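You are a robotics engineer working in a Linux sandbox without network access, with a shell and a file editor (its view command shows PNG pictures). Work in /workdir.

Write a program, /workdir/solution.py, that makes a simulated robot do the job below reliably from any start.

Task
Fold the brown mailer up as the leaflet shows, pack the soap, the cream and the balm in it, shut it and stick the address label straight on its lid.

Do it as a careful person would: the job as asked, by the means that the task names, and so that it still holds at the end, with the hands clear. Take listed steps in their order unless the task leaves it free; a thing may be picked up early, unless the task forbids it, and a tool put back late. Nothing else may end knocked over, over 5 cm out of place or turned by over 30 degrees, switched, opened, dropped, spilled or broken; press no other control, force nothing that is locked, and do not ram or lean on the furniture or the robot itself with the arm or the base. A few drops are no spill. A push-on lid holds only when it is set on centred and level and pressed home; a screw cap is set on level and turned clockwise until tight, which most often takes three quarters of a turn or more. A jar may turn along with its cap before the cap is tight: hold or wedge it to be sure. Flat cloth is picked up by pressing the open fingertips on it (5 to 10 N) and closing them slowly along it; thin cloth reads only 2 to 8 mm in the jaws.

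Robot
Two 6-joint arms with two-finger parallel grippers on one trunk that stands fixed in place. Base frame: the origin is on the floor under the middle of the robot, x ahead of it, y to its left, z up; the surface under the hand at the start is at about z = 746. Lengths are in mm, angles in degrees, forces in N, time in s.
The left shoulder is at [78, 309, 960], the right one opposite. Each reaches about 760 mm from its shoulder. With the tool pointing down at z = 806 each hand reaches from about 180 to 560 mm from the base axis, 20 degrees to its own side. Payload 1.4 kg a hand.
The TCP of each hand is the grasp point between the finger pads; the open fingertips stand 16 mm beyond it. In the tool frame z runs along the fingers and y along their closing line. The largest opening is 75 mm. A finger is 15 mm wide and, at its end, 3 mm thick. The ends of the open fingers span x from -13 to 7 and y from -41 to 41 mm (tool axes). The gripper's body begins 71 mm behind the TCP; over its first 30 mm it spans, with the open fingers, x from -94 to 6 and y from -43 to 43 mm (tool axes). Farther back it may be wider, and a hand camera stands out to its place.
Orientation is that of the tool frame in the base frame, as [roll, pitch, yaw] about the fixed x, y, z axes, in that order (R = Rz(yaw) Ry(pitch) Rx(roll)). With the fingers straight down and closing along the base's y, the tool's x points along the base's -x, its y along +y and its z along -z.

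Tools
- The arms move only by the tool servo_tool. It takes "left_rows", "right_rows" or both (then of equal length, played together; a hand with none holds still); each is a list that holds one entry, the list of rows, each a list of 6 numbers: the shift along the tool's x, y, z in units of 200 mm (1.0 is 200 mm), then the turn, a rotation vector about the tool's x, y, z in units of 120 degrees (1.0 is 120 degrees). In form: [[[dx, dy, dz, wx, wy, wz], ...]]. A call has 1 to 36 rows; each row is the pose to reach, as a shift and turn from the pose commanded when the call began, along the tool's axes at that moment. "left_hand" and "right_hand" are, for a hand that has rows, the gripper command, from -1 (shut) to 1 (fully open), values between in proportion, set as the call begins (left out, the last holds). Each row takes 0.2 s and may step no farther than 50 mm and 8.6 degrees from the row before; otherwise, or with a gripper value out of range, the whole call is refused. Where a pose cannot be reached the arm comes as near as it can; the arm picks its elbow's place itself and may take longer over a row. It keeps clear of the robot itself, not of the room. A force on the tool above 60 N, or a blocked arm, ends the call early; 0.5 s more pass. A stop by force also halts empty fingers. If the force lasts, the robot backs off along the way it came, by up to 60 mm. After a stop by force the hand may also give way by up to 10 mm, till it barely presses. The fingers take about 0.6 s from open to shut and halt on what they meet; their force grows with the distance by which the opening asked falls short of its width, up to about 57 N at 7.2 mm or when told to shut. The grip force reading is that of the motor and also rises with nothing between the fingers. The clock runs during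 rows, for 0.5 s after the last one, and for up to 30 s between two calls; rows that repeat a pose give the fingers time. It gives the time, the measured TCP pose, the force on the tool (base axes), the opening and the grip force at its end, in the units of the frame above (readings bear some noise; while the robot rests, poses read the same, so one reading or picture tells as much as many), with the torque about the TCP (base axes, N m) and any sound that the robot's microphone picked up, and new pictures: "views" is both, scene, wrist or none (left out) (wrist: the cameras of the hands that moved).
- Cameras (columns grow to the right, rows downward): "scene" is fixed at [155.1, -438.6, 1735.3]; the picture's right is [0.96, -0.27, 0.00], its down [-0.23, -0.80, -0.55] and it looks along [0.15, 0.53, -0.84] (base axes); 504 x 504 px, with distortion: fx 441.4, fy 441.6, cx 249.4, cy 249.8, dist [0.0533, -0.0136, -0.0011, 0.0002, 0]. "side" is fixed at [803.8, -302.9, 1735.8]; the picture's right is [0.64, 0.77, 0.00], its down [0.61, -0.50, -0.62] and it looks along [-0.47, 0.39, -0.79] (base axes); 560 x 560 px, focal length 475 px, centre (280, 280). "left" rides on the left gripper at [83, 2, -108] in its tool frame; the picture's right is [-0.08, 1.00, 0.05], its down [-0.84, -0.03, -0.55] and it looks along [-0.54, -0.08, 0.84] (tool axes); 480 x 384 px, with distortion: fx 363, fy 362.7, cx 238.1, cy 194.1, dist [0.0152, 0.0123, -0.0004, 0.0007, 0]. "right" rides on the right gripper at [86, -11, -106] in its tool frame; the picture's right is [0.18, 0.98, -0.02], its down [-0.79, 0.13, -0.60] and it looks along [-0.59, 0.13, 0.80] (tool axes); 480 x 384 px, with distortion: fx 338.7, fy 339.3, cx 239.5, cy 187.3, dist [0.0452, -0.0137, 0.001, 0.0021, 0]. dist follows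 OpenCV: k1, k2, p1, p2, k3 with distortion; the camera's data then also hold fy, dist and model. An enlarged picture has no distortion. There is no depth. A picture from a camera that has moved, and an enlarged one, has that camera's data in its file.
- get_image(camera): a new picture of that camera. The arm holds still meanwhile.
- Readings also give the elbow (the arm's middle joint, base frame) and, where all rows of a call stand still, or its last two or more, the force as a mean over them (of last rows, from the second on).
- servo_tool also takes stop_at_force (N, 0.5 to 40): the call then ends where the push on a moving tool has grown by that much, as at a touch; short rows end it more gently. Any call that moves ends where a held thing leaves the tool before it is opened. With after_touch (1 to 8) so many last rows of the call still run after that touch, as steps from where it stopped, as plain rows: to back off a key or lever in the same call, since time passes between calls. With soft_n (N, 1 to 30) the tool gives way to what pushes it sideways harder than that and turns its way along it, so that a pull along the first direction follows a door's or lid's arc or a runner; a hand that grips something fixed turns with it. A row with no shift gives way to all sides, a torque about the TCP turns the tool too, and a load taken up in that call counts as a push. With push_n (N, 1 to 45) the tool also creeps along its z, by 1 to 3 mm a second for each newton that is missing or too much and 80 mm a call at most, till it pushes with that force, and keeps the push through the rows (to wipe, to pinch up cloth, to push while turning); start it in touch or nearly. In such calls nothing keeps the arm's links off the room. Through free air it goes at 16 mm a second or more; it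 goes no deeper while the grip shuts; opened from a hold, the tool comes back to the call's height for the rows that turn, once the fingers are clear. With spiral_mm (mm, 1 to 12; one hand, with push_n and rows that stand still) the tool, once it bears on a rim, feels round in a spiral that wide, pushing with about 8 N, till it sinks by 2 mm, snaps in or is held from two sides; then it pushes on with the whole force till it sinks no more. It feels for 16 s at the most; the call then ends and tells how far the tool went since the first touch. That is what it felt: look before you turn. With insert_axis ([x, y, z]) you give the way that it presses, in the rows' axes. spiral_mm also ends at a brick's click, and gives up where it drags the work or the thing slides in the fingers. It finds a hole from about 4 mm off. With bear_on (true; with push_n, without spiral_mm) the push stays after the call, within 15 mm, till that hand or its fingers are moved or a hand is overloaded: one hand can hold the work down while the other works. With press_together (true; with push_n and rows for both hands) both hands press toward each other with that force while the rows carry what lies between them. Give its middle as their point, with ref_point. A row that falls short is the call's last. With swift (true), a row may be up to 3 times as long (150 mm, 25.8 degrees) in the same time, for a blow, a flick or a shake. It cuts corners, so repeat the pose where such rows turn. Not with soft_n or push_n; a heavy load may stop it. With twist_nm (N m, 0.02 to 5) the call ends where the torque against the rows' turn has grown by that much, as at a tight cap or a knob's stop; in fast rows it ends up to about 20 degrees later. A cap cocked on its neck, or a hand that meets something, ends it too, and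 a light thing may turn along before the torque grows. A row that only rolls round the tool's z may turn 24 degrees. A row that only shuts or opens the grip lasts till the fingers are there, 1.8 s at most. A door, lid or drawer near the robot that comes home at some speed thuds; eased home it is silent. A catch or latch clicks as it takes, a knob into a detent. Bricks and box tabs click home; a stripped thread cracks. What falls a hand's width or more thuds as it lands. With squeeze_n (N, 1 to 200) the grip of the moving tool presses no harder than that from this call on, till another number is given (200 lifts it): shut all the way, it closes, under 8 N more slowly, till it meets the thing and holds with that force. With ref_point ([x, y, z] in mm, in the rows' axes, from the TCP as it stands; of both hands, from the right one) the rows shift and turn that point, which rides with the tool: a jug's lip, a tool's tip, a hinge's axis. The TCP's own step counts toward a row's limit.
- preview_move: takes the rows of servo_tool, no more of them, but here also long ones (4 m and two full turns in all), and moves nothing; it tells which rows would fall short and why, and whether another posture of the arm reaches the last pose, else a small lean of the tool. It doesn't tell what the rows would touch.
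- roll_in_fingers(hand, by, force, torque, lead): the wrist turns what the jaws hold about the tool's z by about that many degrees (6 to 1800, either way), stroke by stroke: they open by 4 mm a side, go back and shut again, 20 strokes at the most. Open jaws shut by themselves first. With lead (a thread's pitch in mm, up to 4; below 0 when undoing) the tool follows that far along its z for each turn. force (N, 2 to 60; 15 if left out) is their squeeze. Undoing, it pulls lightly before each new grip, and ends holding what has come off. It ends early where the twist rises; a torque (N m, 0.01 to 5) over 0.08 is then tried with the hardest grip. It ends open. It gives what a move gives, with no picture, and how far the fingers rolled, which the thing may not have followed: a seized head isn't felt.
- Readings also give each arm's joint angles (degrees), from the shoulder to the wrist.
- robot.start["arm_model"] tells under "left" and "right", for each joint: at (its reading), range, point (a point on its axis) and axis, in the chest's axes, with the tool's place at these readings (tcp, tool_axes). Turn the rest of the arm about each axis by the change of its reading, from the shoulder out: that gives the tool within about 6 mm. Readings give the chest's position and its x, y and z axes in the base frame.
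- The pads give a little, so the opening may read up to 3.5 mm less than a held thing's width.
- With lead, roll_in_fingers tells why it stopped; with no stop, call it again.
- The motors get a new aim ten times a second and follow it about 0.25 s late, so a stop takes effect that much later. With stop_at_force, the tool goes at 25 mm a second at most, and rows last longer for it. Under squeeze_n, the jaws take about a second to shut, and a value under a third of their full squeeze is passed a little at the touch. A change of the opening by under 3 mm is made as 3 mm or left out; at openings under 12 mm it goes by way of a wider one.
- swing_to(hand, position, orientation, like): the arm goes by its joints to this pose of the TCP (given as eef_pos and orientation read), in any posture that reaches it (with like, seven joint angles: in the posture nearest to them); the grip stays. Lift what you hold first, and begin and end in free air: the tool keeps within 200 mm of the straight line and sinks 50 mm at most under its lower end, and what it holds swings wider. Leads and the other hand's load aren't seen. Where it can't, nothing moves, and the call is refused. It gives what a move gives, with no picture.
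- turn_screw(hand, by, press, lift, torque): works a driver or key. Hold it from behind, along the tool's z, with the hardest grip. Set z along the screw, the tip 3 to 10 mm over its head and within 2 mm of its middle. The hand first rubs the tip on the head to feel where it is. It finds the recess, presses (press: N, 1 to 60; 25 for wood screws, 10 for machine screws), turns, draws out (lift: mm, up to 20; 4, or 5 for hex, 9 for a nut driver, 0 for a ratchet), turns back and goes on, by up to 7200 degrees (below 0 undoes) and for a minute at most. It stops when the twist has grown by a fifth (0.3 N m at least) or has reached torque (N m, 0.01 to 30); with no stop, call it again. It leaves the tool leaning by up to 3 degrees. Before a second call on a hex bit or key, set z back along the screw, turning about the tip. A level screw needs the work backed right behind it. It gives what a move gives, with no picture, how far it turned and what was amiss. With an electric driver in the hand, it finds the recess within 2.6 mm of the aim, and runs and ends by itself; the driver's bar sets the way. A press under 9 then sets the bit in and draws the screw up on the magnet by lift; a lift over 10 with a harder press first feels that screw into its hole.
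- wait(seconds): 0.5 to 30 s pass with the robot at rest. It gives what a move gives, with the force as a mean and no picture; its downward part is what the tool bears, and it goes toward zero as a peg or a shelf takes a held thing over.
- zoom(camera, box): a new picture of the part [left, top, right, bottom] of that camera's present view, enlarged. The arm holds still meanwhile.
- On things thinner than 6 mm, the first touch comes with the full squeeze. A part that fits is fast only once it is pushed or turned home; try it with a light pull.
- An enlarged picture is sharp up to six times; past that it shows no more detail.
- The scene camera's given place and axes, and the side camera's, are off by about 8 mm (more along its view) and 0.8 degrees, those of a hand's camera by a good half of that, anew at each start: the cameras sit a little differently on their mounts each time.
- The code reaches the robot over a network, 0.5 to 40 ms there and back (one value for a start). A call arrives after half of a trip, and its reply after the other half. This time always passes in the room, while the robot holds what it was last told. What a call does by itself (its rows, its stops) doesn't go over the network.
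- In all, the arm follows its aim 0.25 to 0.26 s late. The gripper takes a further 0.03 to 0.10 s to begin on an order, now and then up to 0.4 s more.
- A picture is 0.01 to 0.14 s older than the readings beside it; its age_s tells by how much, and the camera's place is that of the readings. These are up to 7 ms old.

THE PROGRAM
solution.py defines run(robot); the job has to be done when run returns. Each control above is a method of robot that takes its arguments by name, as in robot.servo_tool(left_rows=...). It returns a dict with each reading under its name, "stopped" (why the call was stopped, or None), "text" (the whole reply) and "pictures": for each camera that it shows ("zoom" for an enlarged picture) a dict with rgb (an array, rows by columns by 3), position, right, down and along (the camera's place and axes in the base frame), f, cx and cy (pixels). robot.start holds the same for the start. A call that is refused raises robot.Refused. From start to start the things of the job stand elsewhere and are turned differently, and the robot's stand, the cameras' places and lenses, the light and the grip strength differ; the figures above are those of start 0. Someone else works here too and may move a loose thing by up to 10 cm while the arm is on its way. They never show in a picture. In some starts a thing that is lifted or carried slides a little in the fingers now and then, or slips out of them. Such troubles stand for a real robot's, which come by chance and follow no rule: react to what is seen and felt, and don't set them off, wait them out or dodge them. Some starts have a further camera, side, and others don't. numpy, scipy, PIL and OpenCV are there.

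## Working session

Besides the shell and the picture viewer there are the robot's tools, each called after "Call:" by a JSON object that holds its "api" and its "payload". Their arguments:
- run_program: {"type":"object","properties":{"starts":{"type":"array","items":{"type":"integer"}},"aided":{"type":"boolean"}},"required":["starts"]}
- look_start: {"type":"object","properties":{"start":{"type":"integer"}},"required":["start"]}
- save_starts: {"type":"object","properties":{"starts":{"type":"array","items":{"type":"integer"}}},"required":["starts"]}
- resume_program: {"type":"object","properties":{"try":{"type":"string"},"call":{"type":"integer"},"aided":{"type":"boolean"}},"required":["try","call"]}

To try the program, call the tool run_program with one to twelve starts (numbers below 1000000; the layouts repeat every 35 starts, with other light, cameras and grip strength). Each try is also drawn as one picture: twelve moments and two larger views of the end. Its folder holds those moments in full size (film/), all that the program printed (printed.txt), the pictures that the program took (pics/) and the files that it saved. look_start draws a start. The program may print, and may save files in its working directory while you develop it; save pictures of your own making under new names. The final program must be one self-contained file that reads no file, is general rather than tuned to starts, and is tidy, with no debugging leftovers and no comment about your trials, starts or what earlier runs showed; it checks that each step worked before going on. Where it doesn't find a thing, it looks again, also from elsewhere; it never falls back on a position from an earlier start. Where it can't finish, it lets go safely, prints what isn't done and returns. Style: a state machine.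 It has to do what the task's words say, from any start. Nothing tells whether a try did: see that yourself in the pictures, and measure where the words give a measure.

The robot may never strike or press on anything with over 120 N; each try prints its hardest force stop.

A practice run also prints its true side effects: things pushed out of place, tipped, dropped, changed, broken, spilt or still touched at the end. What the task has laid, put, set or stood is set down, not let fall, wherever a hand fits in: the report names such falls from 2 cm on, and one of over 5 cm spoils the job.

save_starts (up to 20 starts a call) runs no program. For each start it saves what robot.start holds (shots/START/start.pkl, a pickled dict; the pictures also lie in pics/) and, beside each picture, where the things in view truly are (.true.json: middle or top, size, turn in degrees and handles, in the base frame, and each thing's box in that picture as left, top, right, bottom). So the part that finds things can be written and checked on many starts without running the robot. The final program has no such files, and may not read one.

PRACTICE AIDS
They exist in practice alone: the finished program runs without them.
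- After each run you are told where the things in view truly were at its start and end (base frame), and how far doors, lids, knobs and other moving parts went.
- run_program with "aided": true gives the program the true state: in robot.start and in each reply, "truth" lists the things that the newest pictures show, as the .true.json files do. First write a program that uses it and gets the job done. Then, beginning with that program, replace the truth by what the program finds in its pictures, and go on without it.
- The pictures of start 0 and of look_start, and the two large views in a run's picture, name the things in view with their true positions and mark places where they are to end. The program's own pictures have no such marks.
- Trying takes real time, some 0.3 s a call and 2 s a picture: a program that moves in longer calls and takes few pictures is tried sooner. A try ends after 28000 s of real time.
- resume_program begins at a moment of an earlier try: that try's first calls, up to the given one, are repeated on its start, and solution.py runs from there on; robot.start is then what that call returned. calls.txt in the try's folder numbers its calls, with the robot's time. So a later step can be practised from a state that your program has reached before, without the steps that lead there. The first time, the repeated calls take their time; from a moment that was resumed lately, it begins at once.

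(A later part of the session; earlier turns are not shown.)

Call:
{"api": "resume_program", "payload": {"try": "006_start31", "call": 59, "aided": true}}

```text
start 31: the program ran to its end; ended at 102 s after 27 calls; force stops 0; side effects: order is still touched; picture: runs/012_start31/film.png
truly, at the start (base frame, mm): brown mailer middle [376.0, -38.0, 746.0], turned -91.0 degrees; soap middle [579.0, 367.0, 759.0], turned -118.0 degrees; brown mailer inside top [380.0, -38.0, 747.0], turned -91.0 degrees; cream middle [484.0, 358.0, 760.0], turned 49.0 degrees; balm middle [420.0, 368.0, 759.0], turned -140.0 degrees; address label middle [374.0, -398.0, 819.0], turned -81.0 degrees; label feeder middle [399.0, -394.0, 782.0], turned -81.0 degrees; teal t-shirt middle [297.0, -599.0, 781.0], its own corners (two of the hem, then the upper outer ends) [[291.0, -678.0, 746.0], [285.0, -605.0, 746.0], [393.0, -556.0, 745.0], [210.0, -647.0, 745.0]], the middle of its top edge [315.0, -516.0, 749.0], 19% lying open; brown mailer right inner wall middle [374.0, -237.0, 746.0], turned to 0.0 degrees (shut 90.0, open 0.0); brown mailer right wall top middle [374.0, -203.0, 746.0], turned to 0.0 degrees (shut 90.0, open 0.0); washcloth middle [508.0, -575.0, 766.0], its own corners [[493.0, -622.0, 747.0], [571.0, -539.0, 747.0], [474.0, -552.0, 784.0], [410.0, -638.0, 747.0]], 28% lying open; brown mailer right front ear middle [288.0, -157.0, 746.0], turned to -0.0 degrees (shut 90.0, open 0.0); brown mailer right outer wall middle [375.0, -168.0, 746.0], turned to -0.0 degrees (shut 90.0, open 0.0); order board middle [484.0, 379.0, 747.0], turned -88.0 degrees; brown mailer right back ear middle [462.0, -159.0, 746.0], turned to 0.0 degrees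 (shut 90.0, open 0.0); left drawer of the table middle [431.0, 290.0, 649.0], slid to 0.0 (shut 0.0, open 310.0)
truly, at the end (base frame, mm): brown mailer middle [372.0, -39.0, 746.0], turned -89.0 degrees; soap middle [579.0, 367.0, 759.0], turned -118.0 degrees; brown mailer inside top [376.0, -39.0, 747.0], turned -89.0 degrees; cream middle [484.0, 358.0, 760.0], turned 49.0 degrees; balm middle [420.0, 368.0, 759.0], turned -140.0 degrees; address label middle [374.0, -398.0, 819.0], turned -81.0 degrees; brown mailer left outer wall middle [370.0, 91.0, 746.0], turned to 0.0 degrees (shut 90.0, open 0.0); brown mailer back wall middle [460.0, -38.0, 746.0], turned to -0.0 degrees (shut 90.0, open 0.0); brown mailer left back ear middle [457.0, 82.0, 746.0], turned to 0.0 degrees (shut 90.0, open 0.0); brown mailer front wall middle [284.0, -41.0, 746.0], turned to 0.1 degrees (shut 90.0, open 0.0); brown mailer left wall top middle [369.0, 125.0, 746.0], turned to -0.0 degrees (shut 90.0, open 0.0); brown mailer right front ear middle [287.0, -161.0, 746.0], turned to 0.0 degrees (shut 90.0, open 0.0); brown mailer left front ear middle [283.0, 79.0, 746.0], turned to 0.0 degrees (shut 90.0, open 0.0); brown mailer left inner wall middle [369.0, 160.0, 746.0], turned to -0.0 degrees (shut 90.0, open 0.0); brown mailer right outer wall middle [374.0, -169.0, 746.0], turned to 0.0 degrees (shut 90.0, open 0.0); brown mailer left lid wing middle [545.0, 73.0, 746.0], turned to 0.0 degrees (shut 90.0, open 0.0)
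truly, parts that move: brown mailer right inner wall turns from 90 (shut) to 0 (open) degrees: 0 at the start, 0 to 0 on the way, 0 at the end; brown mailer right wall top turns from 90 (shut) to 0 (open) degrees: 0 at the start, 0 to 0 on the way, 0 at the end; brown mailer right front ear turns from 90 (shut) to 0 (open) degrees: -0 at the start, -0 to -0 on the way, 0 at the end; brown mailer right outer wall turns from 90 (shut) to 0 (open) degrees: -0 at the start, -0 to -0 on the way, 0 at the end; brown mailer right back ear turns from 90 (shut) to 0 (open) degrees: 0 at the start, 0 to 0 on the way, 0 at the end; left drawer of the table slides from 0 (shut) to 310 (open) mm: 0 at the start, 0 to 0 on the way, 0 at the end; right drawer of the table slides from 0 (shut) to 310 (open) mm: 0 at the start, 0 to 0 on the way, 0 at the end; brown mailer left inner wall turns from 90 (shut) to 0 (open) degrees: 0 at the start, 0 to 0 on the way, -0 at the end
```

```bash
cd /workdir && cat $(tools/last)/notes.txt; python3 tools/show.py -c 4 -s 360
```

```text
[61 80s] hold left goal [20. 50.  3.] is [18.9 50.3  1.9] F [0.7 0.1 7.3] TRUE box[376, -38, 746] yaw-1 tilt0
[61 80s] == CHECKPOINT hold TRUE box[376, -38, 746] yaw-1 tilt0
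[62 85s] down right goal [-126.  -45.   -0.] is [-126.5  -45.4    0.8] F [-0.1  0.1  6.7] TRUE box[376, -38, 746] yaw-1 tilt0
[63 86s] push left goal [16. 50.  3.] is [16.  49.9  2.6] F [ 4.2 -0.7  3.9] TRUE box[374, -38, 746] yaw-1 tilt0
[64 87s] push left goal [12. 50.  3.] is [14.2 49.6  2.6] F [ 2.6 -1.4  4.1] TRUE box[373, -39, 746] yaw0 tilt0
[65 88s] push left goal [ 8. 50.  3.] is [10.7 49.8  2.5] F [ 2.9 -0.1  3.4] TRUE box[370, -39, 746] yaw0 tilt0
[65 88s] down right goal [-126.  -45.   -0.] is [-126.5  -45.4    0.9] F [-0.6  0.1  5.9] TRUE box[370, -39, 746] yaw0 tilt0
[67 88s] 3 right goal [-123.4  -45.     3.2] is [-123.2  -48.     2.6] F [-1.9 -0.7 -0.9] TRUE box[372, -39, 746] yaw1 tilt0
[68 89s] 6 right goal [-123.2  -45.     6.5] is [-118.9  -41.2    8.7] F [-0.5  0.3  0.1] TRUE box[372, -39, 746] yaw1 tilt0
[69 90s] 10 right goal [-122.6  -45.    10.8] is [-116.3  -39.5   12.5] F [-0.4  1.2 -2. ] TRUE box[372, -39, 746] yaw1 tilt0
[73 91s] 20 right goal [-119.8  -45.    21.2] is [-112.3  -39.7   23.7] F [ 0.1  0.1 -0.9] TRUE box[372, -39, 746] yaw1 tilt0
[74 92s] 30 right goal [-115.2  -45.    31. ] is [-108.7  -40.2   34.1] F [-1.4 -0.7 -2. ] TRUE box[372, -39, 746] yaw1 tilt0
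[75 93s] 45 right goal [-105.3  -45.    43.8] is [-99.6 -42.4  46.3] F [-0.2  0.1 -1.2] TRUE box[372, -39, 746] yaw1 tilt0
[79 95s] 60 right goal [-92.5 -45.   53.7] is [-87.9 -43.   55.6] F [-0.5  0.4 -1.4] TRUE box[372, -39, 746] yaw1 tilt0
[80 96s] off right goal [-101.5  -45.    69.3] is [-102.1  -43.7   70.1] F [ 0.5  0.3 -1.4] TRUE box[372, -39, 746] yaw1 tilt0
[81 98s] wait right goal [-101.5  -45.    69.3] is [-102.2  -43.8   69.9] F [ 0.2 -0.1 -0.8] TRUE box[372, -39, 746] yaw1 tilt0
[82 100s] wait right goal [-101.5  -45.    69.3] is [-102.2  -43.8   69.9] F [ 0.2 -0.2 -0.6] TRUE box[372, -39, 746] yaw1 tilt0
[83 102s] wait right goal [-101.5  -45.    69.3] is [-102.2  -43.8   69.9] F [ 0.3 -0.1 -0.7] TRUE box[372, -39, 746] yaw1 tilt0
[86 102s] == CHECKPOINT flip1 TRUE box[372, -39, 746] yaw1 tilt0
[86 102s] wall 49 cpu 1
/workdir/runs/012_start31 10
```

View /workdir/view/a.png

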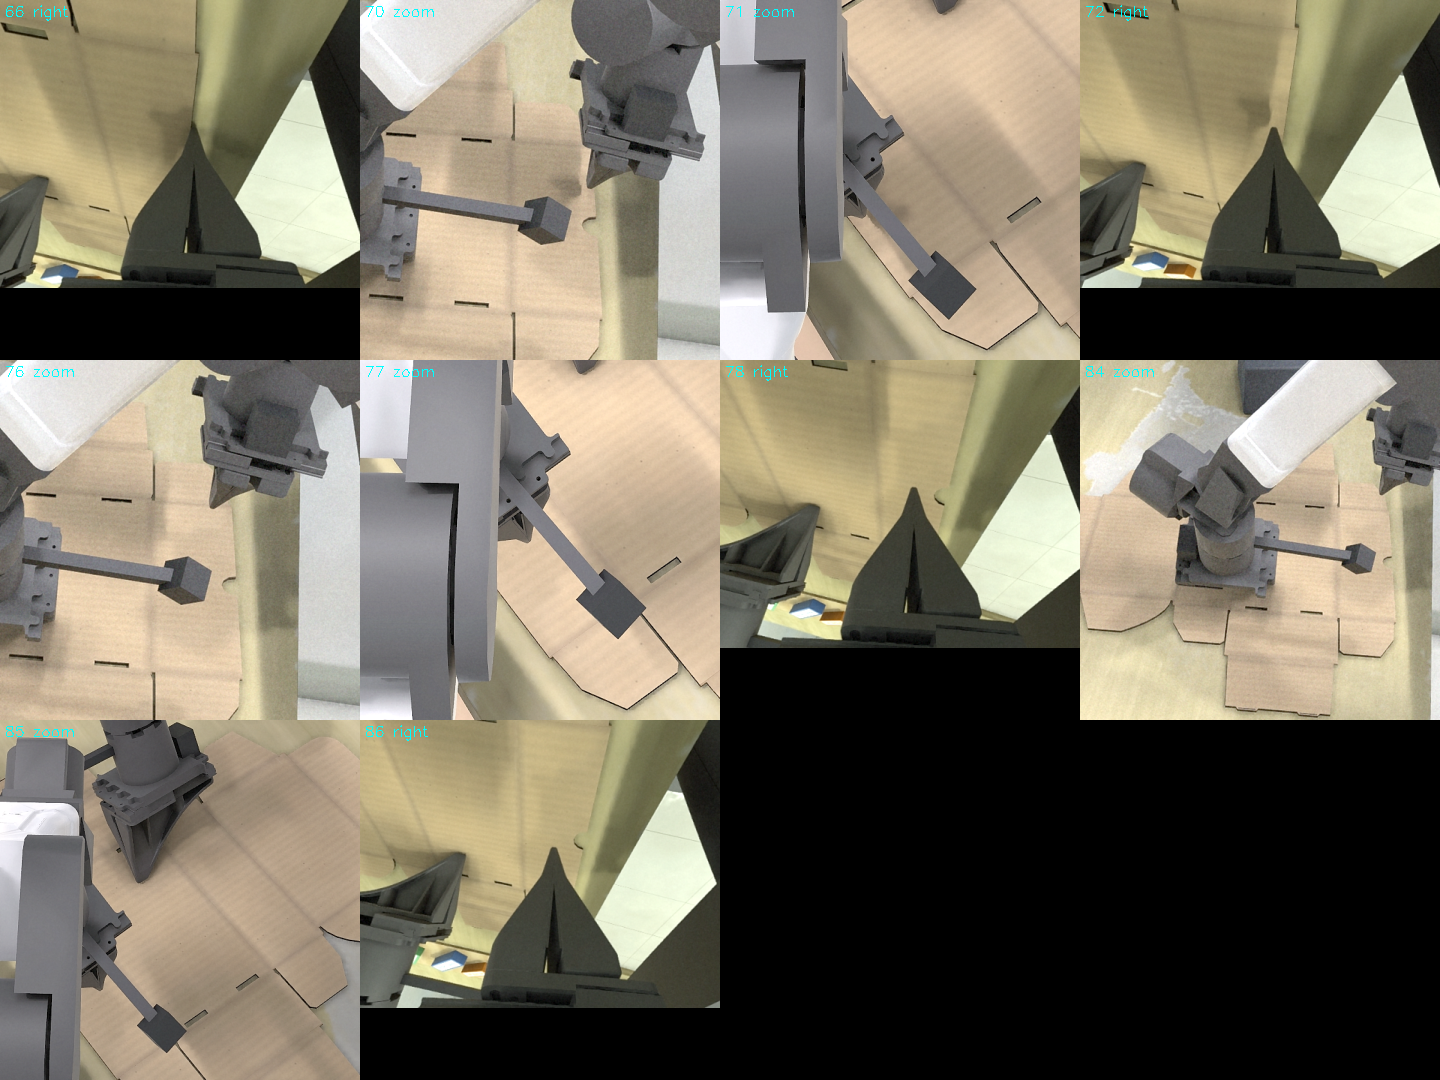

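```bash
cd /workdir && cat > exp/e3.py <<'EOF'
def main(robot):
    job=revive(Bench,robot); rig=job.rig
    M=job.place
    def T(p,R): return M@tip_pose(p,R)
    def st(tag,h):
        a=job.arms[h]; note(tag,h,'goal',apply(inv(M)@a.goal,TIP),'is',apply(inv(M),a.tip),'F',a.force,tr('Linner'))
    RL=leaning(-90,20,180)
    job.go('right',T((0,-40,25),RL),then=[T((0,-40,3),RL)]); rig.press('right',vec(0,0,-10)); st('hold','right')
    checkpoint(job,'hold')
    h='left'; R=leaning(90,25,180)
    def arc(r,a): return T((0,INNER_AT+3+r*math.cos(math.radians(a)),r*math.sin(math.radians(a))),R)
    job.go(h,shifted(arc(64,0),25*EZ),then=[shifted(arc(64,0),.5*EZ)]); st('down',h)
    for y in (-36,-32):
        rig.line('right',[T((0,y,3),RL)],20,push=(0,8,-10)); st('push','right')
    st('down',h)
    rig.picture(h)
    for a in (1,3,6,10,20,30,45,60):
        rig.line(h,[arc(63,a)],25,push=(0,-4*math.cos(math.radians(a)),0)); st(a,h)
        if a in(10,45): snap(job,120,at=(0,180,20)); rig.picture(h)
    rig.line(h,[arc(90,60)],50); st('off',h)
    for k in range(3):
        rig.call('wait',seconds=1.5); st('wait',h)
    snap(job); rig.picture(h)
    checkpoint(job,'flip1')
EOF
python3 tools/build.py exp/e3.py runs/006_start31/ck_59.pkl; python3 tools/mock.py 31 | tail -3
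```

```text
[86 19s] == CHECKPOINT flip1 TRUE 
[86 19s] wall 0 cpu 1
```

Call:
{"api": "resume_program", "payload": {"try": "006_start31", "call": 59, "aided": true}}

```text
start 31: the program ran to its end; ended at 100 s after 27 calls; force stops 0; side effects: order is still touched; picture: runs/013_start31/film.png
truly, at the start (base frame, mm): brown mailer middle [376.0, -38.0, 746.0], turned -91.0 degrees; soap middle [579.0, 367.0, 759.0], turned -118.0 degrees; brown mailer inside top [380.0, -38.0, 747.0], turned -91.0 degrees; cream middle [484.0, 358.0, 760.0], turned 49.0 degrees; balm middle [420.0, 368.0, 759.0], turned -140.0 degrees; address label middle [374.0, -398.0, 819.0], turned -81.0 degrees; label feeder middle [399.0, -394.0, 782.0], turned -81.0 degrees; teal t-shirt middle [297.0, -599.0, 781.0], its own corners (two of the hem, then the upper outer ends) [[291.0, -678.0, 746.0], [285.0, -605.0, 746.0], [393.0, -556.0, 745.0], [210.0, -647.0, 745.0]], the middle of its top edge [315.0, -516.0, 749.0], 19% lying open; brown mailer right inner wall middle [374.0, -237.0, 746.0], turned to 0.0 degrees (shut 90.0, open 0.0); brown mailer right wall top middle [374.0, -203.0, 746.0], turned to 0.0 degrees (shut 90.0, open 0.0); washcloth middle [508.0, -575.0, 766.0], its own corners [[493.0, -622.0, 747.0], [571.0, -539.0, 747.0], [474.0, -552.0, 784.0], [410.0, -638.0, 747.0]], 28% lying open; brown mailer right front ear middle [288.0, -157.0, 746.0], turned to -0.0 degrees (shut 90.0, open 0.0); brown mailer right outer wall middle [375.0, -168.0, 746.0], turned to -0.0 degrees (shut 90.0, open 0.0); order board middle [484.0, 379.0, 747.0], turned -88.0 degrees; brown mailer right back ear middle [462.0, -159.0, 746.0], turned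 to 0.0 degrees (shut 90.0, open 0.0); left drawer of the table middle [431.0, 290.0, 649.0], slid to 0.0 (shut 0.0, open 310.0)
truly, at the end (base frame, mm): brown mailer middle [377.0, -31.0, 746.0], turned -91.0 degrees; soap middle [579.0, 367.0, 759.0], turned -118.0 degrees; brown mailer inside top [381.0, -31.0, 747.0], turned -91.0 degrees; cream middle [484.0, 358.0, 760.0], turned 49.0 degrees; balm middle [420.0, 368.0, 759.0], turned -140.0 degrees; address label middle [374.0, -398.0, 819.0], turned -81.0 degrees; brown mailer left inner wall middle [379.0, 168.0, 746.0], turned to -0.0 degrees (shut 90.0, open 0.0); brown mailer front wall middle [289.0, -29.0, 746.0], turned to 0.0 degrees (shut 90.0, open 0.0); brown mailer back wall middle [465.0, -32.0, 746.0], turned to -0.0 degrees (shut 90.0, open 0.0); brown mailer right outer wall middle [375.0, -161.0, 746.0], turned to 0.0 degrees (shut 90.0, open 0.0); brown mailer left wall top middle [379.0, 134.0, 746.0], turned to -0.0 degrees (shut 90.0, open 0.0); brown mailer left outer wall middle [378.0, 99.0, 746.0], turned to 0.0 degrees (shut 90.0, open 0.0); brown mailer right front ear middle [288.0, -149.0, 746.0], turned to 0.0 degrees (shut 90.0, open 0.0); brown mailer right back ear middle [461.0, -152.0, 746.0], turned to 0.0 degrees (shut 90.0, open 0.0); brown mailer right wall top middle [374.0, -195.0, 746.0], turned to -0.0 degrees (shut 90.0, open 0.0); brown mailer left front ear middle [292.0, 91.0, 746.0], turned to 0.0 degrees (shut 90.0, open 0.0)
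truly, parts that move: brown mailer right inner wall turns from 90 (shut) to 0 (open) degrees: 0 at the start, 0 to 0 on the way, -0 at the end; brown mailer right wall top turns from 90 (shut) to 0 (open) degrees: 0 at the start, 0 to 0 on the way, -0 at the end; brown mailer right front ear turns from 90 (shut) to 0 (open) degrees: -0 at the start, -0 to -0 on the way, 0 at the end; brown mailer right outer wall turns from 90 (shut) to 0 (open) degrees: -0 at the start, -0 to -0 on the way, 0 at the end; brown mailer right back ear turns from 90 (shut) to 0 (open) degrees: 0 at the start, 0 to 0 on the way, 0 at the end; left drawer of the table slides from 0 (shut) to 310 (open) mm: 0 at the start, 0 to 0 on the way, 0 at the end; right drawer of the table slides from 0 (shut) to 310 (open) mm: 0 at the start, 0 to 0 on the way, 0 at the end; brown mailer left inner wall turns from 90 (shut) to 0 (open) degrees: 0 at the start, 0 to 0 on the way, -0 at the end
```

```bash
cd /workdir && cat $(tools/last)/notes.txt; python3 tools/show.py -c 4 -s 360
```

```text
[61 80s] hold right goal [ -0. -40.   3.] is [ -2.1 -41.6   0.6] F [-1.8  0.2 11.1] TRUE box[376, -38, 746] yaw-1 tilt0
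[61 80s] == CHECKPOINT hold TRUE box[376, -38, 746] yaw-1 tilt0
[62 83s] down left goal [  0.  235.1   0.5] is [ -0.7 236.2  -0.2] F [-1.7  0.4  3. ] TRUE box[376, -38, 746] yaw-1 tilt0 Linner=0
[63 84s] push right goal [ -0. -36.   3.] is [ -0.4 -24.2   2.2] F [-1.4 -3.5  5.7] TRUE box[377, -33, 746] yaw-1 tilt0 Linner=-0
[64 85s] push right goal [ -0. -32.   3.] is [ -0.7 -21.5   2. ] F [-2.2 -4.1  6.1] TRUE box[377, -33, 746] yaw-1 tilt0 Linner=-0
[64 85s] down left goal [  0.  235.1   0.5] is [ -0.8 236.2  -0. ] F [-0.7  0.9  1.9] TRUE box[377, -33, 746] yaw-1 tilt0 Linner=-0
[66 86s] 1 left goal [  0.  234.1   1.1] is [ -0.9 234.4   0.4] F [-2.7  4.4  1. ] TRUE box[377, -33, 746] yaw-1 tilt0 Linner=-0
[67 86s] 3 left goal [  0.  234.    3.3] is [ -0.2 225.5   5.9] F [ 4.6  1.  -2.6] TRUE box[377, -34, 746] yaw-1 tilt0 Linner=0
[68 87s] 6 left goal [  0.  233.8   6.6] is [ -0.2 223.2   9.1] F [ 1.5  0.8 -1.1] TRUE box[377, -33, 746] yaw-1 tilt0 Linner=0
[69 88s] 10 left goal [  0.  233.1  10.9] is [  1. 223.  13.] F [-0.8 -0.3 -0.1] TRUE box[377, -33, 746] yaw-1 tilt0 Linner=0
[73 89s] 20 left goal [  0.  230.3  21.5] is [  0.6 219.2  24.4] F [ 0.3  0.  -1. ] TRUE box[377, -33, 746] yaw-1 tilt0 Linner=0
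[74 90s] 30 left goal [ -0.  225.7  31.5] is [  0.5 216.6  34.8] F [-1.9 -0.6 -1.2] TRUE box[377, -33, 746] yaw-1 tilt0 Linner=-0
[75 92s] 45 left goal [ -0.  215.6  44.5] is [ -0.4 206.6  46.1] F [ 0.4  0.3 -0.8] TRUE box[377, -33, 746] yaw-1 tilt0 Linner=-0
[79 93s] 60 left goal [ -0.  202.6  54.6] is [ -0.6 195.1  56.9] F [ 0.8 -0.4 -1.3] TRUE box[377, -33, 746] yaw-1 tilt0 Linner=-0
[80 94s] off left goal [ -0.  216.1  77.9] is [ -0.8 216.5  78.1] F [-0.4 -0.9 -1.5] TRUE box[377, -31, 746] yaw-1 tilt0 Linner=-0
[81 96s] wait left goal [ -0.  216.1  77.9] is [ -0.7 216.5  77.9] F [ 0.2 -0.2 -0.7] TRUE box[377, -31, 746] yaw-1 tilt0 Linner=-0
[82 98s] wait left goal [ -0.  216.1  77.9] is [ -0.7 216.5  77.9] F [-0.1 -0.3 -0.7] TRUE box[377, -31, 746] yaw-1 tilt0 Linner=-0
[83 100s] wait left goal [ -0.  216.1  77.9] is [ -0.7 216.5  77.9] F [-0.1 -0.5 -0.7] TRUE box[377, -31, 746] yaw-1 tilt0 Linner=-0
[86 100s] == CHECKPOINT flip1 TRUE box[377, -31, 746] yaw-1 tilt0
[86 100s] wall 56 cpu 1
/workdir/runs/013_start31 10
```

```bash
cd /workdir && cat > exp/e3.py <<'EOF'
def main(robot):
    job=revive(Bench,robot); rig=job.rig
    M=job.place
    def T(p,R): return M@tip_pose(p,R)
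    def st(tag,h,off=0):
        a=job.arms[h]; note(tag,h,'goal',apply(inv(M)@a.goal,TIP+off*EY),'is',apply(inv(M)@a.pose,TIP+off*EY),'F',a.force,tr('Linner'),[t['now'] for t in DEV['truth'] or [] if 'left inner' in t['name']])
    RL=leaning(-90,20,180)
    h='left'; R=leaning(90,14,180)
    def arc(r,a): return T(vec(0,INNER_AT+3+r*math.cos(math.radians(a)),r*math.sin(math.radians(a)))-37.5*R[:,1],R)
    job.go(h,shifted(arc(62,0),25*EZ),grip=75,then=[shifted(arc(62,0),.5*EZ)]); st('down',h,37.5)
    for y in (-36,-32):
        rig.line('right',[T((0,y,3),RL)],20,push=(0,2,-10)); st('push','right')
    st('down',h,37.5)
    rig.picture(h)
    for a in (.5,1,1.5,2,3,4,6,10,20,30,45):
        rig.line(h,[arc(62,a)],15,push=(0,-2.5*math.cos(math.radians(a)),0)); st(a,h,37.5)
        if a in(3,10,45): snap(job,120,at=(0,180,20),cams=['scene']); rig.picture(h)
    rig.line(h,[arc(75,45)],50); st('off',h)
    for k in range(2):
        rig.call('wait',seconds=1.5); st('wait',h)
    checkpoint(job,'flip1')
EOF
python3 tools/build.py exp/e3.py runs/013_start31/ck_61.pkl; python3 tools/mock.py 31 | tail -3
```

```text
[85 17s] == CHECKPOINT flip1 TRUE 
[85 17s] wall 0 cpu 1
```

Call:
{"api": "resume_program", "payload": {"try": "013_start31", "call": 61, "aided": true}}

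```text
start 31: the program ran to its end; ended at 101 s after 24 calls; force stops 0; side effects: order is still touched; picture: runs/014_start31/film.png
truly, at the start (base frame, mm): brown mailer middle [376.0, -38.0, 746.0], turned -91.0 degrees; soap middle [579.0, 367.0, 759.0], turned -118.0 degrees; brown mailer inside top [380.0, -38.0, 747.0], turned -91.0 degrees; cream middle [484.0, 358.0, 760.0], turned 49.0 degrees; balm middle [420.0, 368.0, 759.0], turned -140.0 degrees; address label middle [374.0, -398.0, 819.0], turned -81.0 degrees; label feeder middle [399.0, -394.0, 782.0], turned -81.0 degrees; teal t-shirt middle [297.0, -599.0, 781.0], its own corners (two of the hem, then the upper outer ends) [[291.0, -678.0, 746.0], [285.0, -605.0, 746.0], [393.0, -556.0, 745.0], [210.0, -647.0, 745.0]], the middle of its top edge [315.0, -516.0, 749.0], 19% lying open; brown mailer right inner wall middle [374.0, -237.0, 746.0], turned to 0.0 degrees (shut 90.0, open 0.0); brown mailer right wall top middle [374.0, -203.0, 746.0], turned to 0.0 degrees (shut 90.0, open 0.0); washcloth middle [508.0, -575.0, 766.0], its own corners [[493.0, -622.0, 747.0], [571.0, -539.0, 747.0], [474.0, -552.0, 784.0], [410.0, -638.0, 747.0]], 28% lying open; brown mailer right front ear middle [288.0, -157.0, 746.0], turned to -0.0 degrees (shut 90.0, open 0.0); brown mailer right outer wall middle [375.0, -168.0, 746.0], turned to -0.0 degrees (shut 90.0, open 0.0); order board middle [484.0, 379.0, 747.0], turned -88.0 degrees; brown mailer right back ear middle [462.0, -159.0, 746.0], turned to 0.0 degrees (shut 90.0, open 0.0); left drawer of the table middle [431.0, 290.0, 649.0], slid to 0.0 (shut 0.0, open 310.0)
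truly, at the end (base frame, mm): brown mailer middle [376.0, -38.0, 746.0], turned -91.0 degrees; soap middle [579.0, 367.0, 759.0], turned -118.0 degrees; brown mailer inside top [380.0, -38.0, 747.0], turned -91.0 degrees; cream middle [484.0, 358.0, 760.0], turned 49.0 degrees; balm middle [420.0, 368.0, 759.0], turned -140.0 degrees; address label middle [374.0, -398.0, 819.0], turned -81.0 degrees; brown mailer left inner wall middle [379.0, 161.0, 748.0], turned to 1.3 degrees (shut 90.0, open 0.0); brown mailer left wall top middle [378.0, 127.0, 746.0], turned to 1.2 degrees (shut 90.0, open 0.0); brown mailer right outer wall middle [375.0, -168.0, 746.0], turned to 0.0 degrees (shut 90.0, open 0.0); brown mailer left outer wall middle [378.0, 92.0, 746.0], turned to 0.2 degrees (shut 90.0, open 0.0); brown mailer front wall middle [289.0, -37.0, 746.0], turned to 0.0 degrees (shut 90.0, open 0.0); brown mailer back wall middle [465.0, -39.0, 746.0], turned to 0.0 degrees (shut 90.0, open 0.0); brown mailer right front ear middle [288.0, -157.0, 746.0], turned to 0.0 degrees (shut 90.0, open 0.0); brown mailer right back ear middle [462.0, -159.0, 746.0], turned to 0.0 degrees (shut 90.0, open 0.0); brown mailer right wall top middle [374.0, -203.0, 746.0], turned to -0.0 degrees (shut 90.0, open 0.0); brown mailer left back ear middle [465.0, 81.0, 746.0], turned to 0.0 degrees (shut 90.0, open 0.0)
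truly, parts that move: brown mailer right inner wall turns from 90 (shut) to 0 (open) degrees: 0 at the start, 0 to 0 on the way, -0 at the end; brown mailer right wall top turns from 90 (shut) to 0 (open) degrees: 0 at the start, 0 to 0 on the way, -0 at the end; brown mailer right front ear turns from 90 (shut) to 0 (open) degrees: -0 at the start, -0 to -0 on the way, 0 at the end; brown mailer right outer wall turns from 90 (shut) to 0 (open) degrees: -0 at the start, -0 to -0 on the way, 0 at the end; brown mailer right back ear turns from 90 (shut) to 0 (open) degrees: 0 at the start, 0 to 0 on the way, 0 at the end; left drawer of the table slides from 0 (shut) to 310 (open) mm: 0 at the start, 0 to 0 on the way, 0 at the end; right drawer of the table slides from 0 (shut) to 310 (open) mm: 0 at the start, 0 to 0 on the way, 0 at the end; brown mailer left inner wall turns from 90 (shut) to 0 (open) degrees: 0 at the start, 0 to 1.3 on the way, 1.3 at the end
```

```bash
cd /workdir && cat $(tools/last)/notes.txt; python3 tools/show.py -c 4 -s 360
```

```text
[62 83s] down left goal [ -0.  233.1   0.5] is [  0.6 234.8   0.1] F [-0.5 -0.5  0.1] TRUE box[376, -38, 746] yaw-1 tilt0 Linner=0 [0.0]
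[63 84s] push right goal [ -0. -36.   3.] is [ -1.7 -39.9   1.3] F [ 1.3 -3.6 12.9] TRUE box[376, -38, 746] yaw-1 tilt0 Linner=0 [0.0]
[64 85s] push right goal [ -0. -32.   3.] is [ -1.9 -39.7   1.3] F [ 0.7 -4.4 13.6] TRUE box[376, -38, 746] yaw-1 tilt0 Linner=-0 [-0.0]
[64 85s] down left goal [ -0.  233.1   0.5] is [  0.5 234.7   0.2] F [ 0.5 -0.2  0.6] TRUE box[376, -38, 746] yaw-1 tilt0 Linner=-0 [-0.0]
[66 86s] 0.50 left goal [ -0.  233.1   0.5] is [ -0.4 228.8   0.2] F [-3.2  3.1  2.9] TRUE box[376, -38, 746] yaw-1 tilt0 Linner=-0 [-0.0]
[67 86s] 1 left goal [ -0.  233.1   1.1] is [ -0.4 228.8   0.5] F [-3.3  3.6  0.9] TRUE box[376, -38, 746] yaw-1 tilt0 Linner=-0 [-0.0]
[68 87s] 1.50 left goal [ -0.  233.1   1.6] is [ -0.3 228.9   0.3] F [ 0.5  1.9 -0.9] TRUE box[376, -38, 746] yaw-1 tilt0 Linner=-0 [-0.0]
[69 88s] 2 left goal [ -0.  233.1   2.2] is [  0.2 229.2   1.4] F [ 3.7  0.1 -1.6] TRUE box[376, -38, 746] yaw-1 tilt0 Linner=0 [0.0]
[70 89s] 3 left goal [ -0.  233.    3.2] is [ -0.2 229.    1.9] F [ 0.3  2.  -0.7] TRUE box[376, -38, 746] yaw-1 tilt0 Linner=0 [0.0]
[73 89s] 4 left goal [ -0.  232.9   4.3] is [ -0.4 228.9   3.8] F [-0.2  2.6 -0.5] TRUE box[376, -38, 746] yaw-1 tilt0 Linner=0 Louter=1 [0.0]
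[74 90s] 6 left goal [ -0.  232.8   6.5] is [ -0.2 228.8   6.6] F [-0.2  2.2 -1.7] TRUE box[376, -38, 746] yaw-1 tilt0 Linner=0 Louter=2 [0.5]
[75 91s] 10 left goal [ -0.  232.2  10.8] is [ -0.4 228.7  10.9] F [ 1.   1.1 -1.4] TRUE box[376, -38, 746] yaw-1 tilt0 Linner=1 Ltop=1 Louter=3 [1.1]
[78 92s] 20 left goal [ -0.  229.4  21.2] is [  2.2 222.3  20.7] F [ 1.   0.4 -1.2] TRUE box[376, -38, 746] yaw-1 tilt0 Linner=1 Ltop=1 [1.3]
[79 94s] 30 left goal [ -0.  224.8  31. ] is [  2.3 218.5  31.4] F [ 0.3 -0.3 -0.9] TRUE box[376, -38, 746] yaw-1 tilt0 Linner=1 Ltop=1 [1.3]
[80 96s] 45 left goal [ -0.  214.9  43.8] is [  3.1 209.5  46.4] F [ 4.1 -1.2 -2.5] TRUE box[376, -38, 746] yaw-1 tilt0 Ltop=1 Linner=1 [1.3]
[83 97s] off left goal [ -0.  187.7  62.1] is [  1.5 186.   63.7] F [ 0.5 -0.8 -0.9] TRUE box[376, -38, 746] yaw-1 tilt0 Linner=1 Ltop=1 [1.3]
[84 99s] wait left goal [ -0.  187.7  62.1] is [  1.4 185.9  63.5] F [-0.2 -0.1 -0.8] TRUE box[376, -38, 746] yaw-1 tilt0 Linner=1 Ltop=1 [1.3]
[85 101s] wait left goal [ -0.  187.7  62.1] is [  1.4 185.9  63.5] F [-0.  -0.4 -0.5] TRUE box[376, -38, 746] yaw-1 tilt0 Linner=1 Ltop=1 [1.3]
[85 101s] == CHECKPOINT flip1 TRUE box[376, -38, 746] yaw-1 tilt0 Linner=1 Ltop=1
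[85 101s] wall 38 cpu 1
/workdir/runs/014_start31 7
```

```bash
cd /workdir && python3 tools/show.py -c 3 -s 480 -n 60 78
```

```text
/workdir/runs/014_start31 5
```

View /workdir/view/a.png

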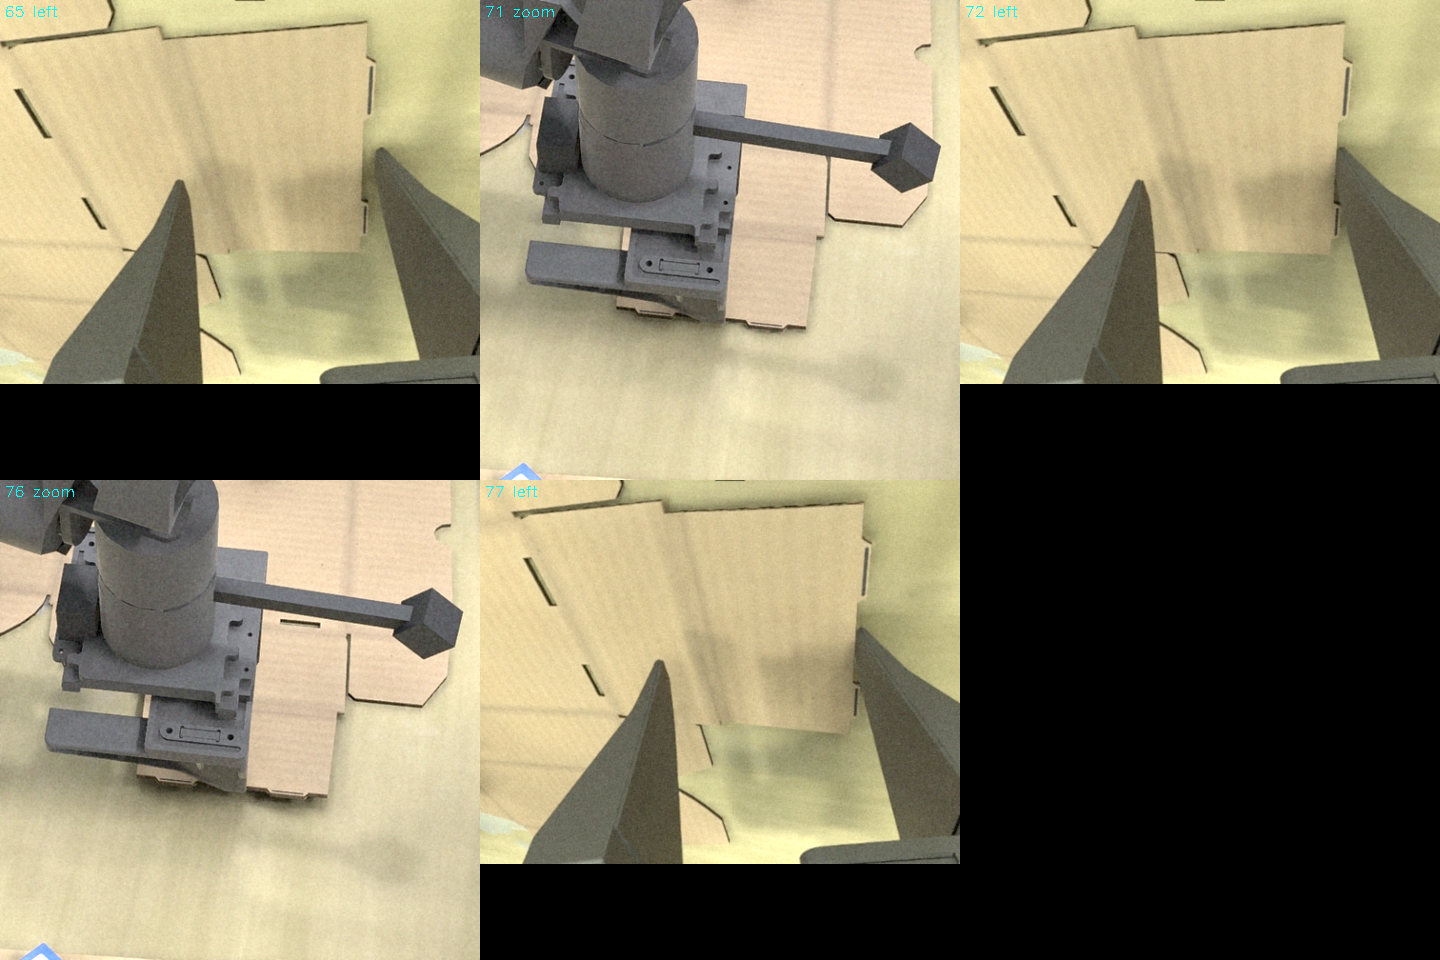

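```bash
cd /workdir && cat > exp/e3.py <<'EOF'
def main(robot):
    job=revive(Bench,robot); rig=job.rig
    M=job.place
    def T(p,R): return M@tip_pose(p,R)
    def st(tag,h,off=0):
        a=job.arms[h]; note(tag,h,'goal',apply(inv(M)@a.goal,TIP+off*EY),'is',apply(inv(M)@a.pose,TIP+off*EY),'F',a.force,tr('Linner'))
    h='left'; R=leaning(90,20,180)
    def arc(r,a):
        R=leaning(90,20+0.6*a,180)
        return T(vec(0,165+r*math.cos(math.radians(a)),r*math.sin(math.radians(a)))-37.5*R[:,1],R)
    job.go(h,shifted(arc(68,0),25*EZ),grip=75,then=[shifted(arc(68,0),.5*EZ)]); st('down',h,37.5)
    rig.line(h,[shifted(arc(64,0),.5*EZ)]*2,push=(0,-4.5,0)); st('in',h,37.5)
    for A in ([2,5,10,16,23,30],[37,45],[52,60]):
        rig.play({h:[arc(64,a) for a in A]},pushes={h:[-4.5*(rot(EX,a)@EY) for a in A]}); st(A,h,37.5)
        rig.picture(h)
    rig.line(h,[arc(70,60)],50); st('off',h)
    for k in range(3):
        rig.call('wait',seconds=1.5); st('wait',h)
    rig.picture(h)
    checkpoint(job,'flip1')
EOF
python3 tools/build.py exp/e3.py runs/013_start31/ck_61.pkl; python3 tools/mock.py 31 | tail -3
```

```text
[74 8s] == CHECKPOINT flip1 TRUE 
[74 8s] wall 0 cpu 1
```

Call:
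{"api": "resume_program", "payload": {"try": "013_start31", "call": 61, "aided": true}}

```text
start 31: the program ran to its end; ended at 95 s after 13 calls; force stops 0; side effects: order is still touched; picture: runs/015_start31/film.png
truly, at the start (base frame, mm): brown mailer middle [376.0, -38.0, 746.0], turned -91.0 degrees; soap middle [579.0, 367.0, 759.0], turned -118.0 degrees; brown mailer inside top [380.0, -38.0, 747.0], turned -91.0 degrees; cream middle [484.0, 358.0, 760.0], turned 49.0 degrees; balm middle [420.0, 368.0, 759.0], turned -140.0 degrees; address label middle [374.0, -398.0, 819.0], turned -81.0 degrees; label feeder middle [399.0, -394.0, 782.0], turned -81.0 degrees; teal t-shirt middle [297.0, -599.0, 781.0], its own corners (two of the hem, then the upper outer ends) [[291.0, -678.0, 746.0], [285.0, -605.0, 746.0], [393.0, -556.0, 745.0], [210.0, -647.0, 745.0]], the middle of its top edge [315.0, -516.0, 749.0], 19% lying open; brown mailer right inner wall middle [374.0, -237.0, 746.0], turned to 0.0 degrees (shut 90.0, open 0.0); brown mailer right wall top middle [374.0, -203.0, 746.0], turned to 0.0 degrees (shut 90.0, open 0.0); washcloth middle [508.0, -575.0, 766.0], its own corners [[493.0, -622.0, 747.0], [571.0, -539.0, 747.0], [474.0, -552.0, 784.0], [410.0, -638.0, 747.0]], 28% lying open; brown mailer right front ear middle [288.0, -157.0, 746.0], turned to -0.0 degrees (shut 90.0, open 0.0); brown mailer right outer wall middle [375.0, -168.0, 746.0], turned to -0.0 degrees (shut 90.0, open 0.0); order board middle [484.0, 379.0, 747.0], turned -88.0 degrees; brown mailer right back ear middle [462.0, -159.0, 746.0], turned to 0.0 degrees (shut 90.0, open 0.0); left drawer of the table middle [431.0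, 290.0, 649.0], slid to 0.0 (shut 0.0, open 310.0)
truly, at the end (base frame, mm): brown mailer middle [376.0, -39.0, 746.0], turned -91.0 degrees; soap middle [579.0, 367.0, 759.0], turned -118.0 degrees; brown mailer inside top [380.0, -39.0, 747.0], turned -91.0 degrees; cream middle [484.0, 358.0, 760.0], turned 49.0 degrees; balm middle [420.0, 368.0, 759.0], turned -140.0 degrees; address label middle [374.0, -398.0, 819.0], turned -81.0 degrees; brown mailer right outer wall middle [375.0, -169.0, 746.0], turned to 0.0 degrees (shut 90.0, open 0.0); brown mailer left inner wall middle [379.0, 160.0, 746.0], turned to 0.0 degrees (shut 90.0, open 0.0); brown mailer front wall middle [289.0, -38.0, 746.0], turned to 0.0 degrees (shut 90.0, open 0.0); brown mailer left wall top middle [378.0, 126.0, 746.0], turned to -0.0 degrees (shut 90.0, open 0.0); brown mailer back wall middle [465.0, -40.0, 746.0], turned to -0.0 degrees (shut 90.0, open 0.0); brown mailer right front ear middle [288.0, -158.0, 746.0], turned to 0.0 degrees (shut 90.0, open 0.0); brown mailer left outer wall middle [378.0, 91.0, 746.0], turned to 0.0 degrees (shut 90.0, open 0.0); brown mailer right back ear middle [462.0, -160.0, 746.0], turned to 0.0 degrees (shut 90.0, open 0.0); brown mailer right wall top middle [374.0, -204.0, 746.0], turned to -0.0 degrees (shut 90.0, open 0.0); brown mailer left front ear middle [291.0, 82.0, 746.0], turned to 0.0 degrees (shut 90.0, open 0.0)
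truly, parts that move: brown mailer right inner wall turns from 90 (shut) to 0 (open) degrees: 0 at the start, 0 to 0 on the way, -0 at the end; brown mailer right wall top turns from 90 (shut) to 0 (open) degrees: 0 at the start, 0 to 0 on the way, -0 at the end; brown mailer right front ear turns from 90 (shut) to 0 (open) degrees: -0 at the start, -0 to -0 on the way, 0 at the end; brown mailer right outer wall turns from 90 (shut) to 0 (open) degrees: -0 at the start, -0 to -0 on the way, 0 at the end; brown mailer right back ear turns from 90 (shut) to 0 (open) degrees: 0 at the start, 0 to 0 on the way, 0 at the end; left drawer of the table slides from 0 (shut) to 310 (open) mm: 0 at the start, 0 to 0 on the way, 0 at the end; right drawer of the table slides from 0 (shut) to 310 (open) mm: 0 at the start, 0 to 0 on the way, 0 at the end; brown mailer left inner wall turns from 90 (shut) to 0 (open) degrees: 0 at the start, 0 to 0 on the way, 0 at the end
```

```bash
cd /workdir && cat $(tools/last)/notes.txt; python3 tools/show.py -c 4 -s 360
```

```text
[62 83s] down left goal [ -0.  233.    0.5] is [  0.8 234.6   0.3] F [-0.3  0.3  2.1] TRUE box[376, -38, 746] yaw-1 tilt0 Linner=0
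[63 84s] in left goal [ -0.  229.    0.5] is [  1.8 227.2   1.2] F [-1.1  3.1  0.7] TRUE box[376, -39, 746] yaw-1 tilt0 Linner=0
[64 86s] [2, 5, 10, 16, 23, 30] left goal [ -0.  220.4  32. ] is [ -1.5 211.6  30.5] F [-2.8 -1.2  0.2] TRUE box[376, -39, 746] yaw-1 tilt0 Linner=0
[66 87s] [37, 45] left goal [ -0.  210.3  45.3] is [ -3.3 205.9  40.2] F [-0.9 -0.2  1.9] TRUE box[376, -39, 746] yaw-1 tilt0 Linner=0
[68 88s] [52, 60] left goal [ -0.  197.   55.4] is [ -4.2 196.1  44.3] F [-3.3 -1.6  0.2] TRUE box[376, -39, 746] yaw-1 tilt0 Linner=0
[70 88s] off left goal [  0.  179.   91.7] is [ -0.3 179.3  90.2] F [-1.1 -0.4 -1.2] TRUE box[376, -39, 746] yaw-1 tilt0 Linner=0
[71 90s] wait left goal [  0.  179.   91.7] is [ -0.2 179.3  89.9] F [ 0.1 -0.1 -0.8] TRUE box[376, -39, 746] yaw-1 tilt0 Linner=0
[72 92s] wait left goal [  0.  179.   91.7] is [ -0.2 179.3  89.9] F [-0.1 -0.3 -0.7] TRUE box[376, -39, 746] yaw-1 tilt0 Linner=0
[73 94s] wait left goal [  0.  179.   91.7] is [ -0.2 179.3  89.9] F [-0.1 -0.5 -0.6] TRUE box[376, -39, 746] yaw-1 tilt0 Linner=0
[74 94s] == CHECKPOINT flip1 TRUE box[376, -39, 746] yaw-1 tilt0
[74 94s] wall 29 cpu 1
/workdir/runs/015_start31 4
```

```bash
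cd /workdir && cat > exp/e3.py <<'EOF'
def main(robot):
    job=revive(Bench,robot); rig=job.rig
    M=job.place
    def T(p,R): return M@tip_pose(p,R)
    def st(tag,h,off=0):
        a=job.arms[h]; A={t['name'][13:].replace(' wall',''):t['now'] for t in DEV['truth'] or [] if 'now' in t}
        e=apply(folded(A)['left inner'],vec(0,INNER_END,0))
        note(tag,'is',apply(inv(M)@a.pose,TIP+off*EY),'F',a.force,'edge z %.1f'%e[2],[A.get('left '+n) for n in ('outer','top','inner')])
    h='left'
    for tilt,F in ((0,3),(8,5),(20,3),(-1,6)):
        R=leaning(90,tilt,180)
        def P(y,z): return T(vec(0,y,z)-37.5*R[:,1],R)
        note('tilt',tilt,'F',F)
        z0=1.9*math.sin(math.radians(max(tilt,0)))-.4
        job.go(h,P(233,25),grip=75,then=[P(233,z0)]); st('down',h,37.5)
        rig.line(h,[P(229,z0)]*2,push=(0,-F,-1)); st('in',h,37.5)
        for z in (1,2,3,5,8,8,8,11):
            rig.line(h,[P(229,z)],10,push=(0,-F,0)); st(z,h,37.5)
            if z>4 and not any(t.get('now',0)>.5 for t in DEV['truth'] or []): break
        rig.line(h,[P(240,20)],50); st('off',h,37.5)
        rig.line(h,[P(220,40),P(220,2),P(220,20)],50); st('flat',h,37.5)
    checkpoint(job,'flip1')
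EOF
python3 tools/build.py exp/e3.py runs/013_start31/ck_61.pkl; python3 tools/mock.py 31 | tail -3
```

```text
[93 38s] == CHECKPOINT flip1 TRUE 
[93 38s] wall 0 cpu 1
```

Call:
{"api": "resume_program", "payload": {"try": "013_start31", "call": 61, "aided": true}}

```text
start 31: the program ran to its end; ended at 128 s after 44 calls; force stops 0; side effects: order is still touched; picture: runs/016_start31/film.png
truly, at the start (base frame, mm): brown mailer middle [376.0, -38.0, 746.0], turned -91.0 degrees; soap middle [579.0, 367.0, 759.0], turned -118.0 degrees; brown mailer inside top [380.0, -38.0, 747.0], turned -91.0 degrees; cream middle [484.0, 358.0, 760.0], turned 49.0 degrees; balm middle [420.0, 368.0, 759.0], turned -140.0 degrees; address label middle [374.0, -398.0, 819.0], turned -81.0 degrees; label feeder middle [399.0, -394.0, 782.0], turned -81.0 degrees; teal t-shirt middle [297.0, -599.0, 781.0], its own corners (two of the hem, then the upper outer ends) [[291.0, -678.0, 746.0], [285.0, -605.0, 746.0], [393.0, -556.0, 745.0], [210.0, -647.0, 745.0]], the middle of its top edge [315.0, -516.0, 749.0], 19% lying open; brown mailer right inner wall middle [374.0, -237.0, 746.0], turned to 0.0 degrees (shut 90.0, open 0.0); brown mailer right wall top middle [374.0, -203.0, 746.0], turned to 0.0 degrees (shut 90.0, open 0.0); washcloth middle [508.0, -575.0, 766.0], its own corners [[493.0, -622.0, 747.0], [571.0, -539.0, 747.0], [474.0, -552.0, 784.0], [410.0, -638.0, 747.0]], 28% lying open; brown mailer right front ear middle [288.0, -157.0, 746.0], turned to -0.0 degrees (shut 90.0, open 0.0); brown mailer right outer wall middle [375.0, -168.0, 746.0], turned to -0.0 degrees (shut 90.0, open 0.0); order board middle [484.0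, 379.0, 747.0], turned -88.0 degrees; brown mailer right back ear middle [462.0, -159.0, 746.0], turned to 0.0 degrees (shut 90.0, open 0.0); left drawer of the table middle [431.0, 290.0, 649.0], slid to 0.0 (shut 0.0, open 310.0)
truly, at the end (base frame, mm): brown mailer middle [376.0, -40.0, 746.0], turned -91.0 degrees; soap middle [579.0, 367.0, 759.0], turned -118.0 degrees; brown mailer inside top [380.0, -40.0, 747.0], turned -91.0 degrees; cream middle [484.0, 358.0, 760.0], turned 49.0 degrees; balm middle [420.0, 368.0, 759.0], turned -140.0 degrees; address label middle [374.0, -398.0, 819.0], turned -81.0 degrees; brown mailer left inner wall middle [379.0, 159.0, 748.0], turned to 1.0 degrees (shut 90.0, open 0.0); brown mailer left wall top middle [378.0, 125.0, 746.0], turned to 1.0 degrees (shut 90.0, open 0.0); brown mailer left outer wall middle [378.0, 90.0, 746.0], turned to 0.3 degrees (shut 90.0, open 0.0); brown mailer right outer wall middle [375.0, -170.0, 746.0], turned to 0.0 degrees (shut 90.0, open 0.0); brown mailer front wall middle [289.0, -39.0, 746.0], turned to 0.0 degrees (shut 90.0, open 0.0); brown mailer back wall middle [465.0, -41.0, 746.0], turned to -0.0 degrees (shut 90.0, open 0.0); brown mailer left front ear middle [291.0, 81.0, 746.0], turned to 0.0 degrees (shut 90.0, open 0.0); brown mailer left back ear middle [464.0, 79.0, 746.0], turned to 0.0 degrees (shut 90.0, open 0.0); brown mailer right front ear middle [288.0, -159.0, 746.0], turned to 0.0 degrees (shut 90.0, open 0.0); brown mailer right back ear middle [462.0, -161.0, 746.0], turned to 0.0 degrees (shut 90.0, open 0.0)
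truly, parts that move: brown mailer right inner wall turns from 90 (shut) to 0 (open) degrees: 0 at the start, 0 to 0 on the way, -0 at the end; brown mailer right wall top turns from 90 (shut) to 0 (open) degrees: 0 at the start, 0 to 0 on the way, -0 at the end; brown mailer right front ear turns from 90 (shut) to 0 (open) degrees: -0 at the start, -0 to -0 on the way, 0 at the end; brown mailer right outer wall turns from 90 (shut) to 0 (open) degrees: -0 at the start, -0 to -0 on the way, 0 at the end; brown mailer right back ear turns from 90 (shut) to 0 (open) degrees: 0 at the start, 0 to 0 on the way, 0 at the end; left drawer of the table slides from 0 (shut) to 310 (open) mm: 0 at the start, 0 to 0 on the way, 0 at the end; right drawer of the table slides from 0 (shut) to 310 (open) mm: 0 at the start, 0 to 0 on the way, 0 at the end; brown mailer left inner wall turns from 90 (shut) to 0 (open) degrees: 0 at the start, 0 to 1.5 on the way, 1 at the end
```

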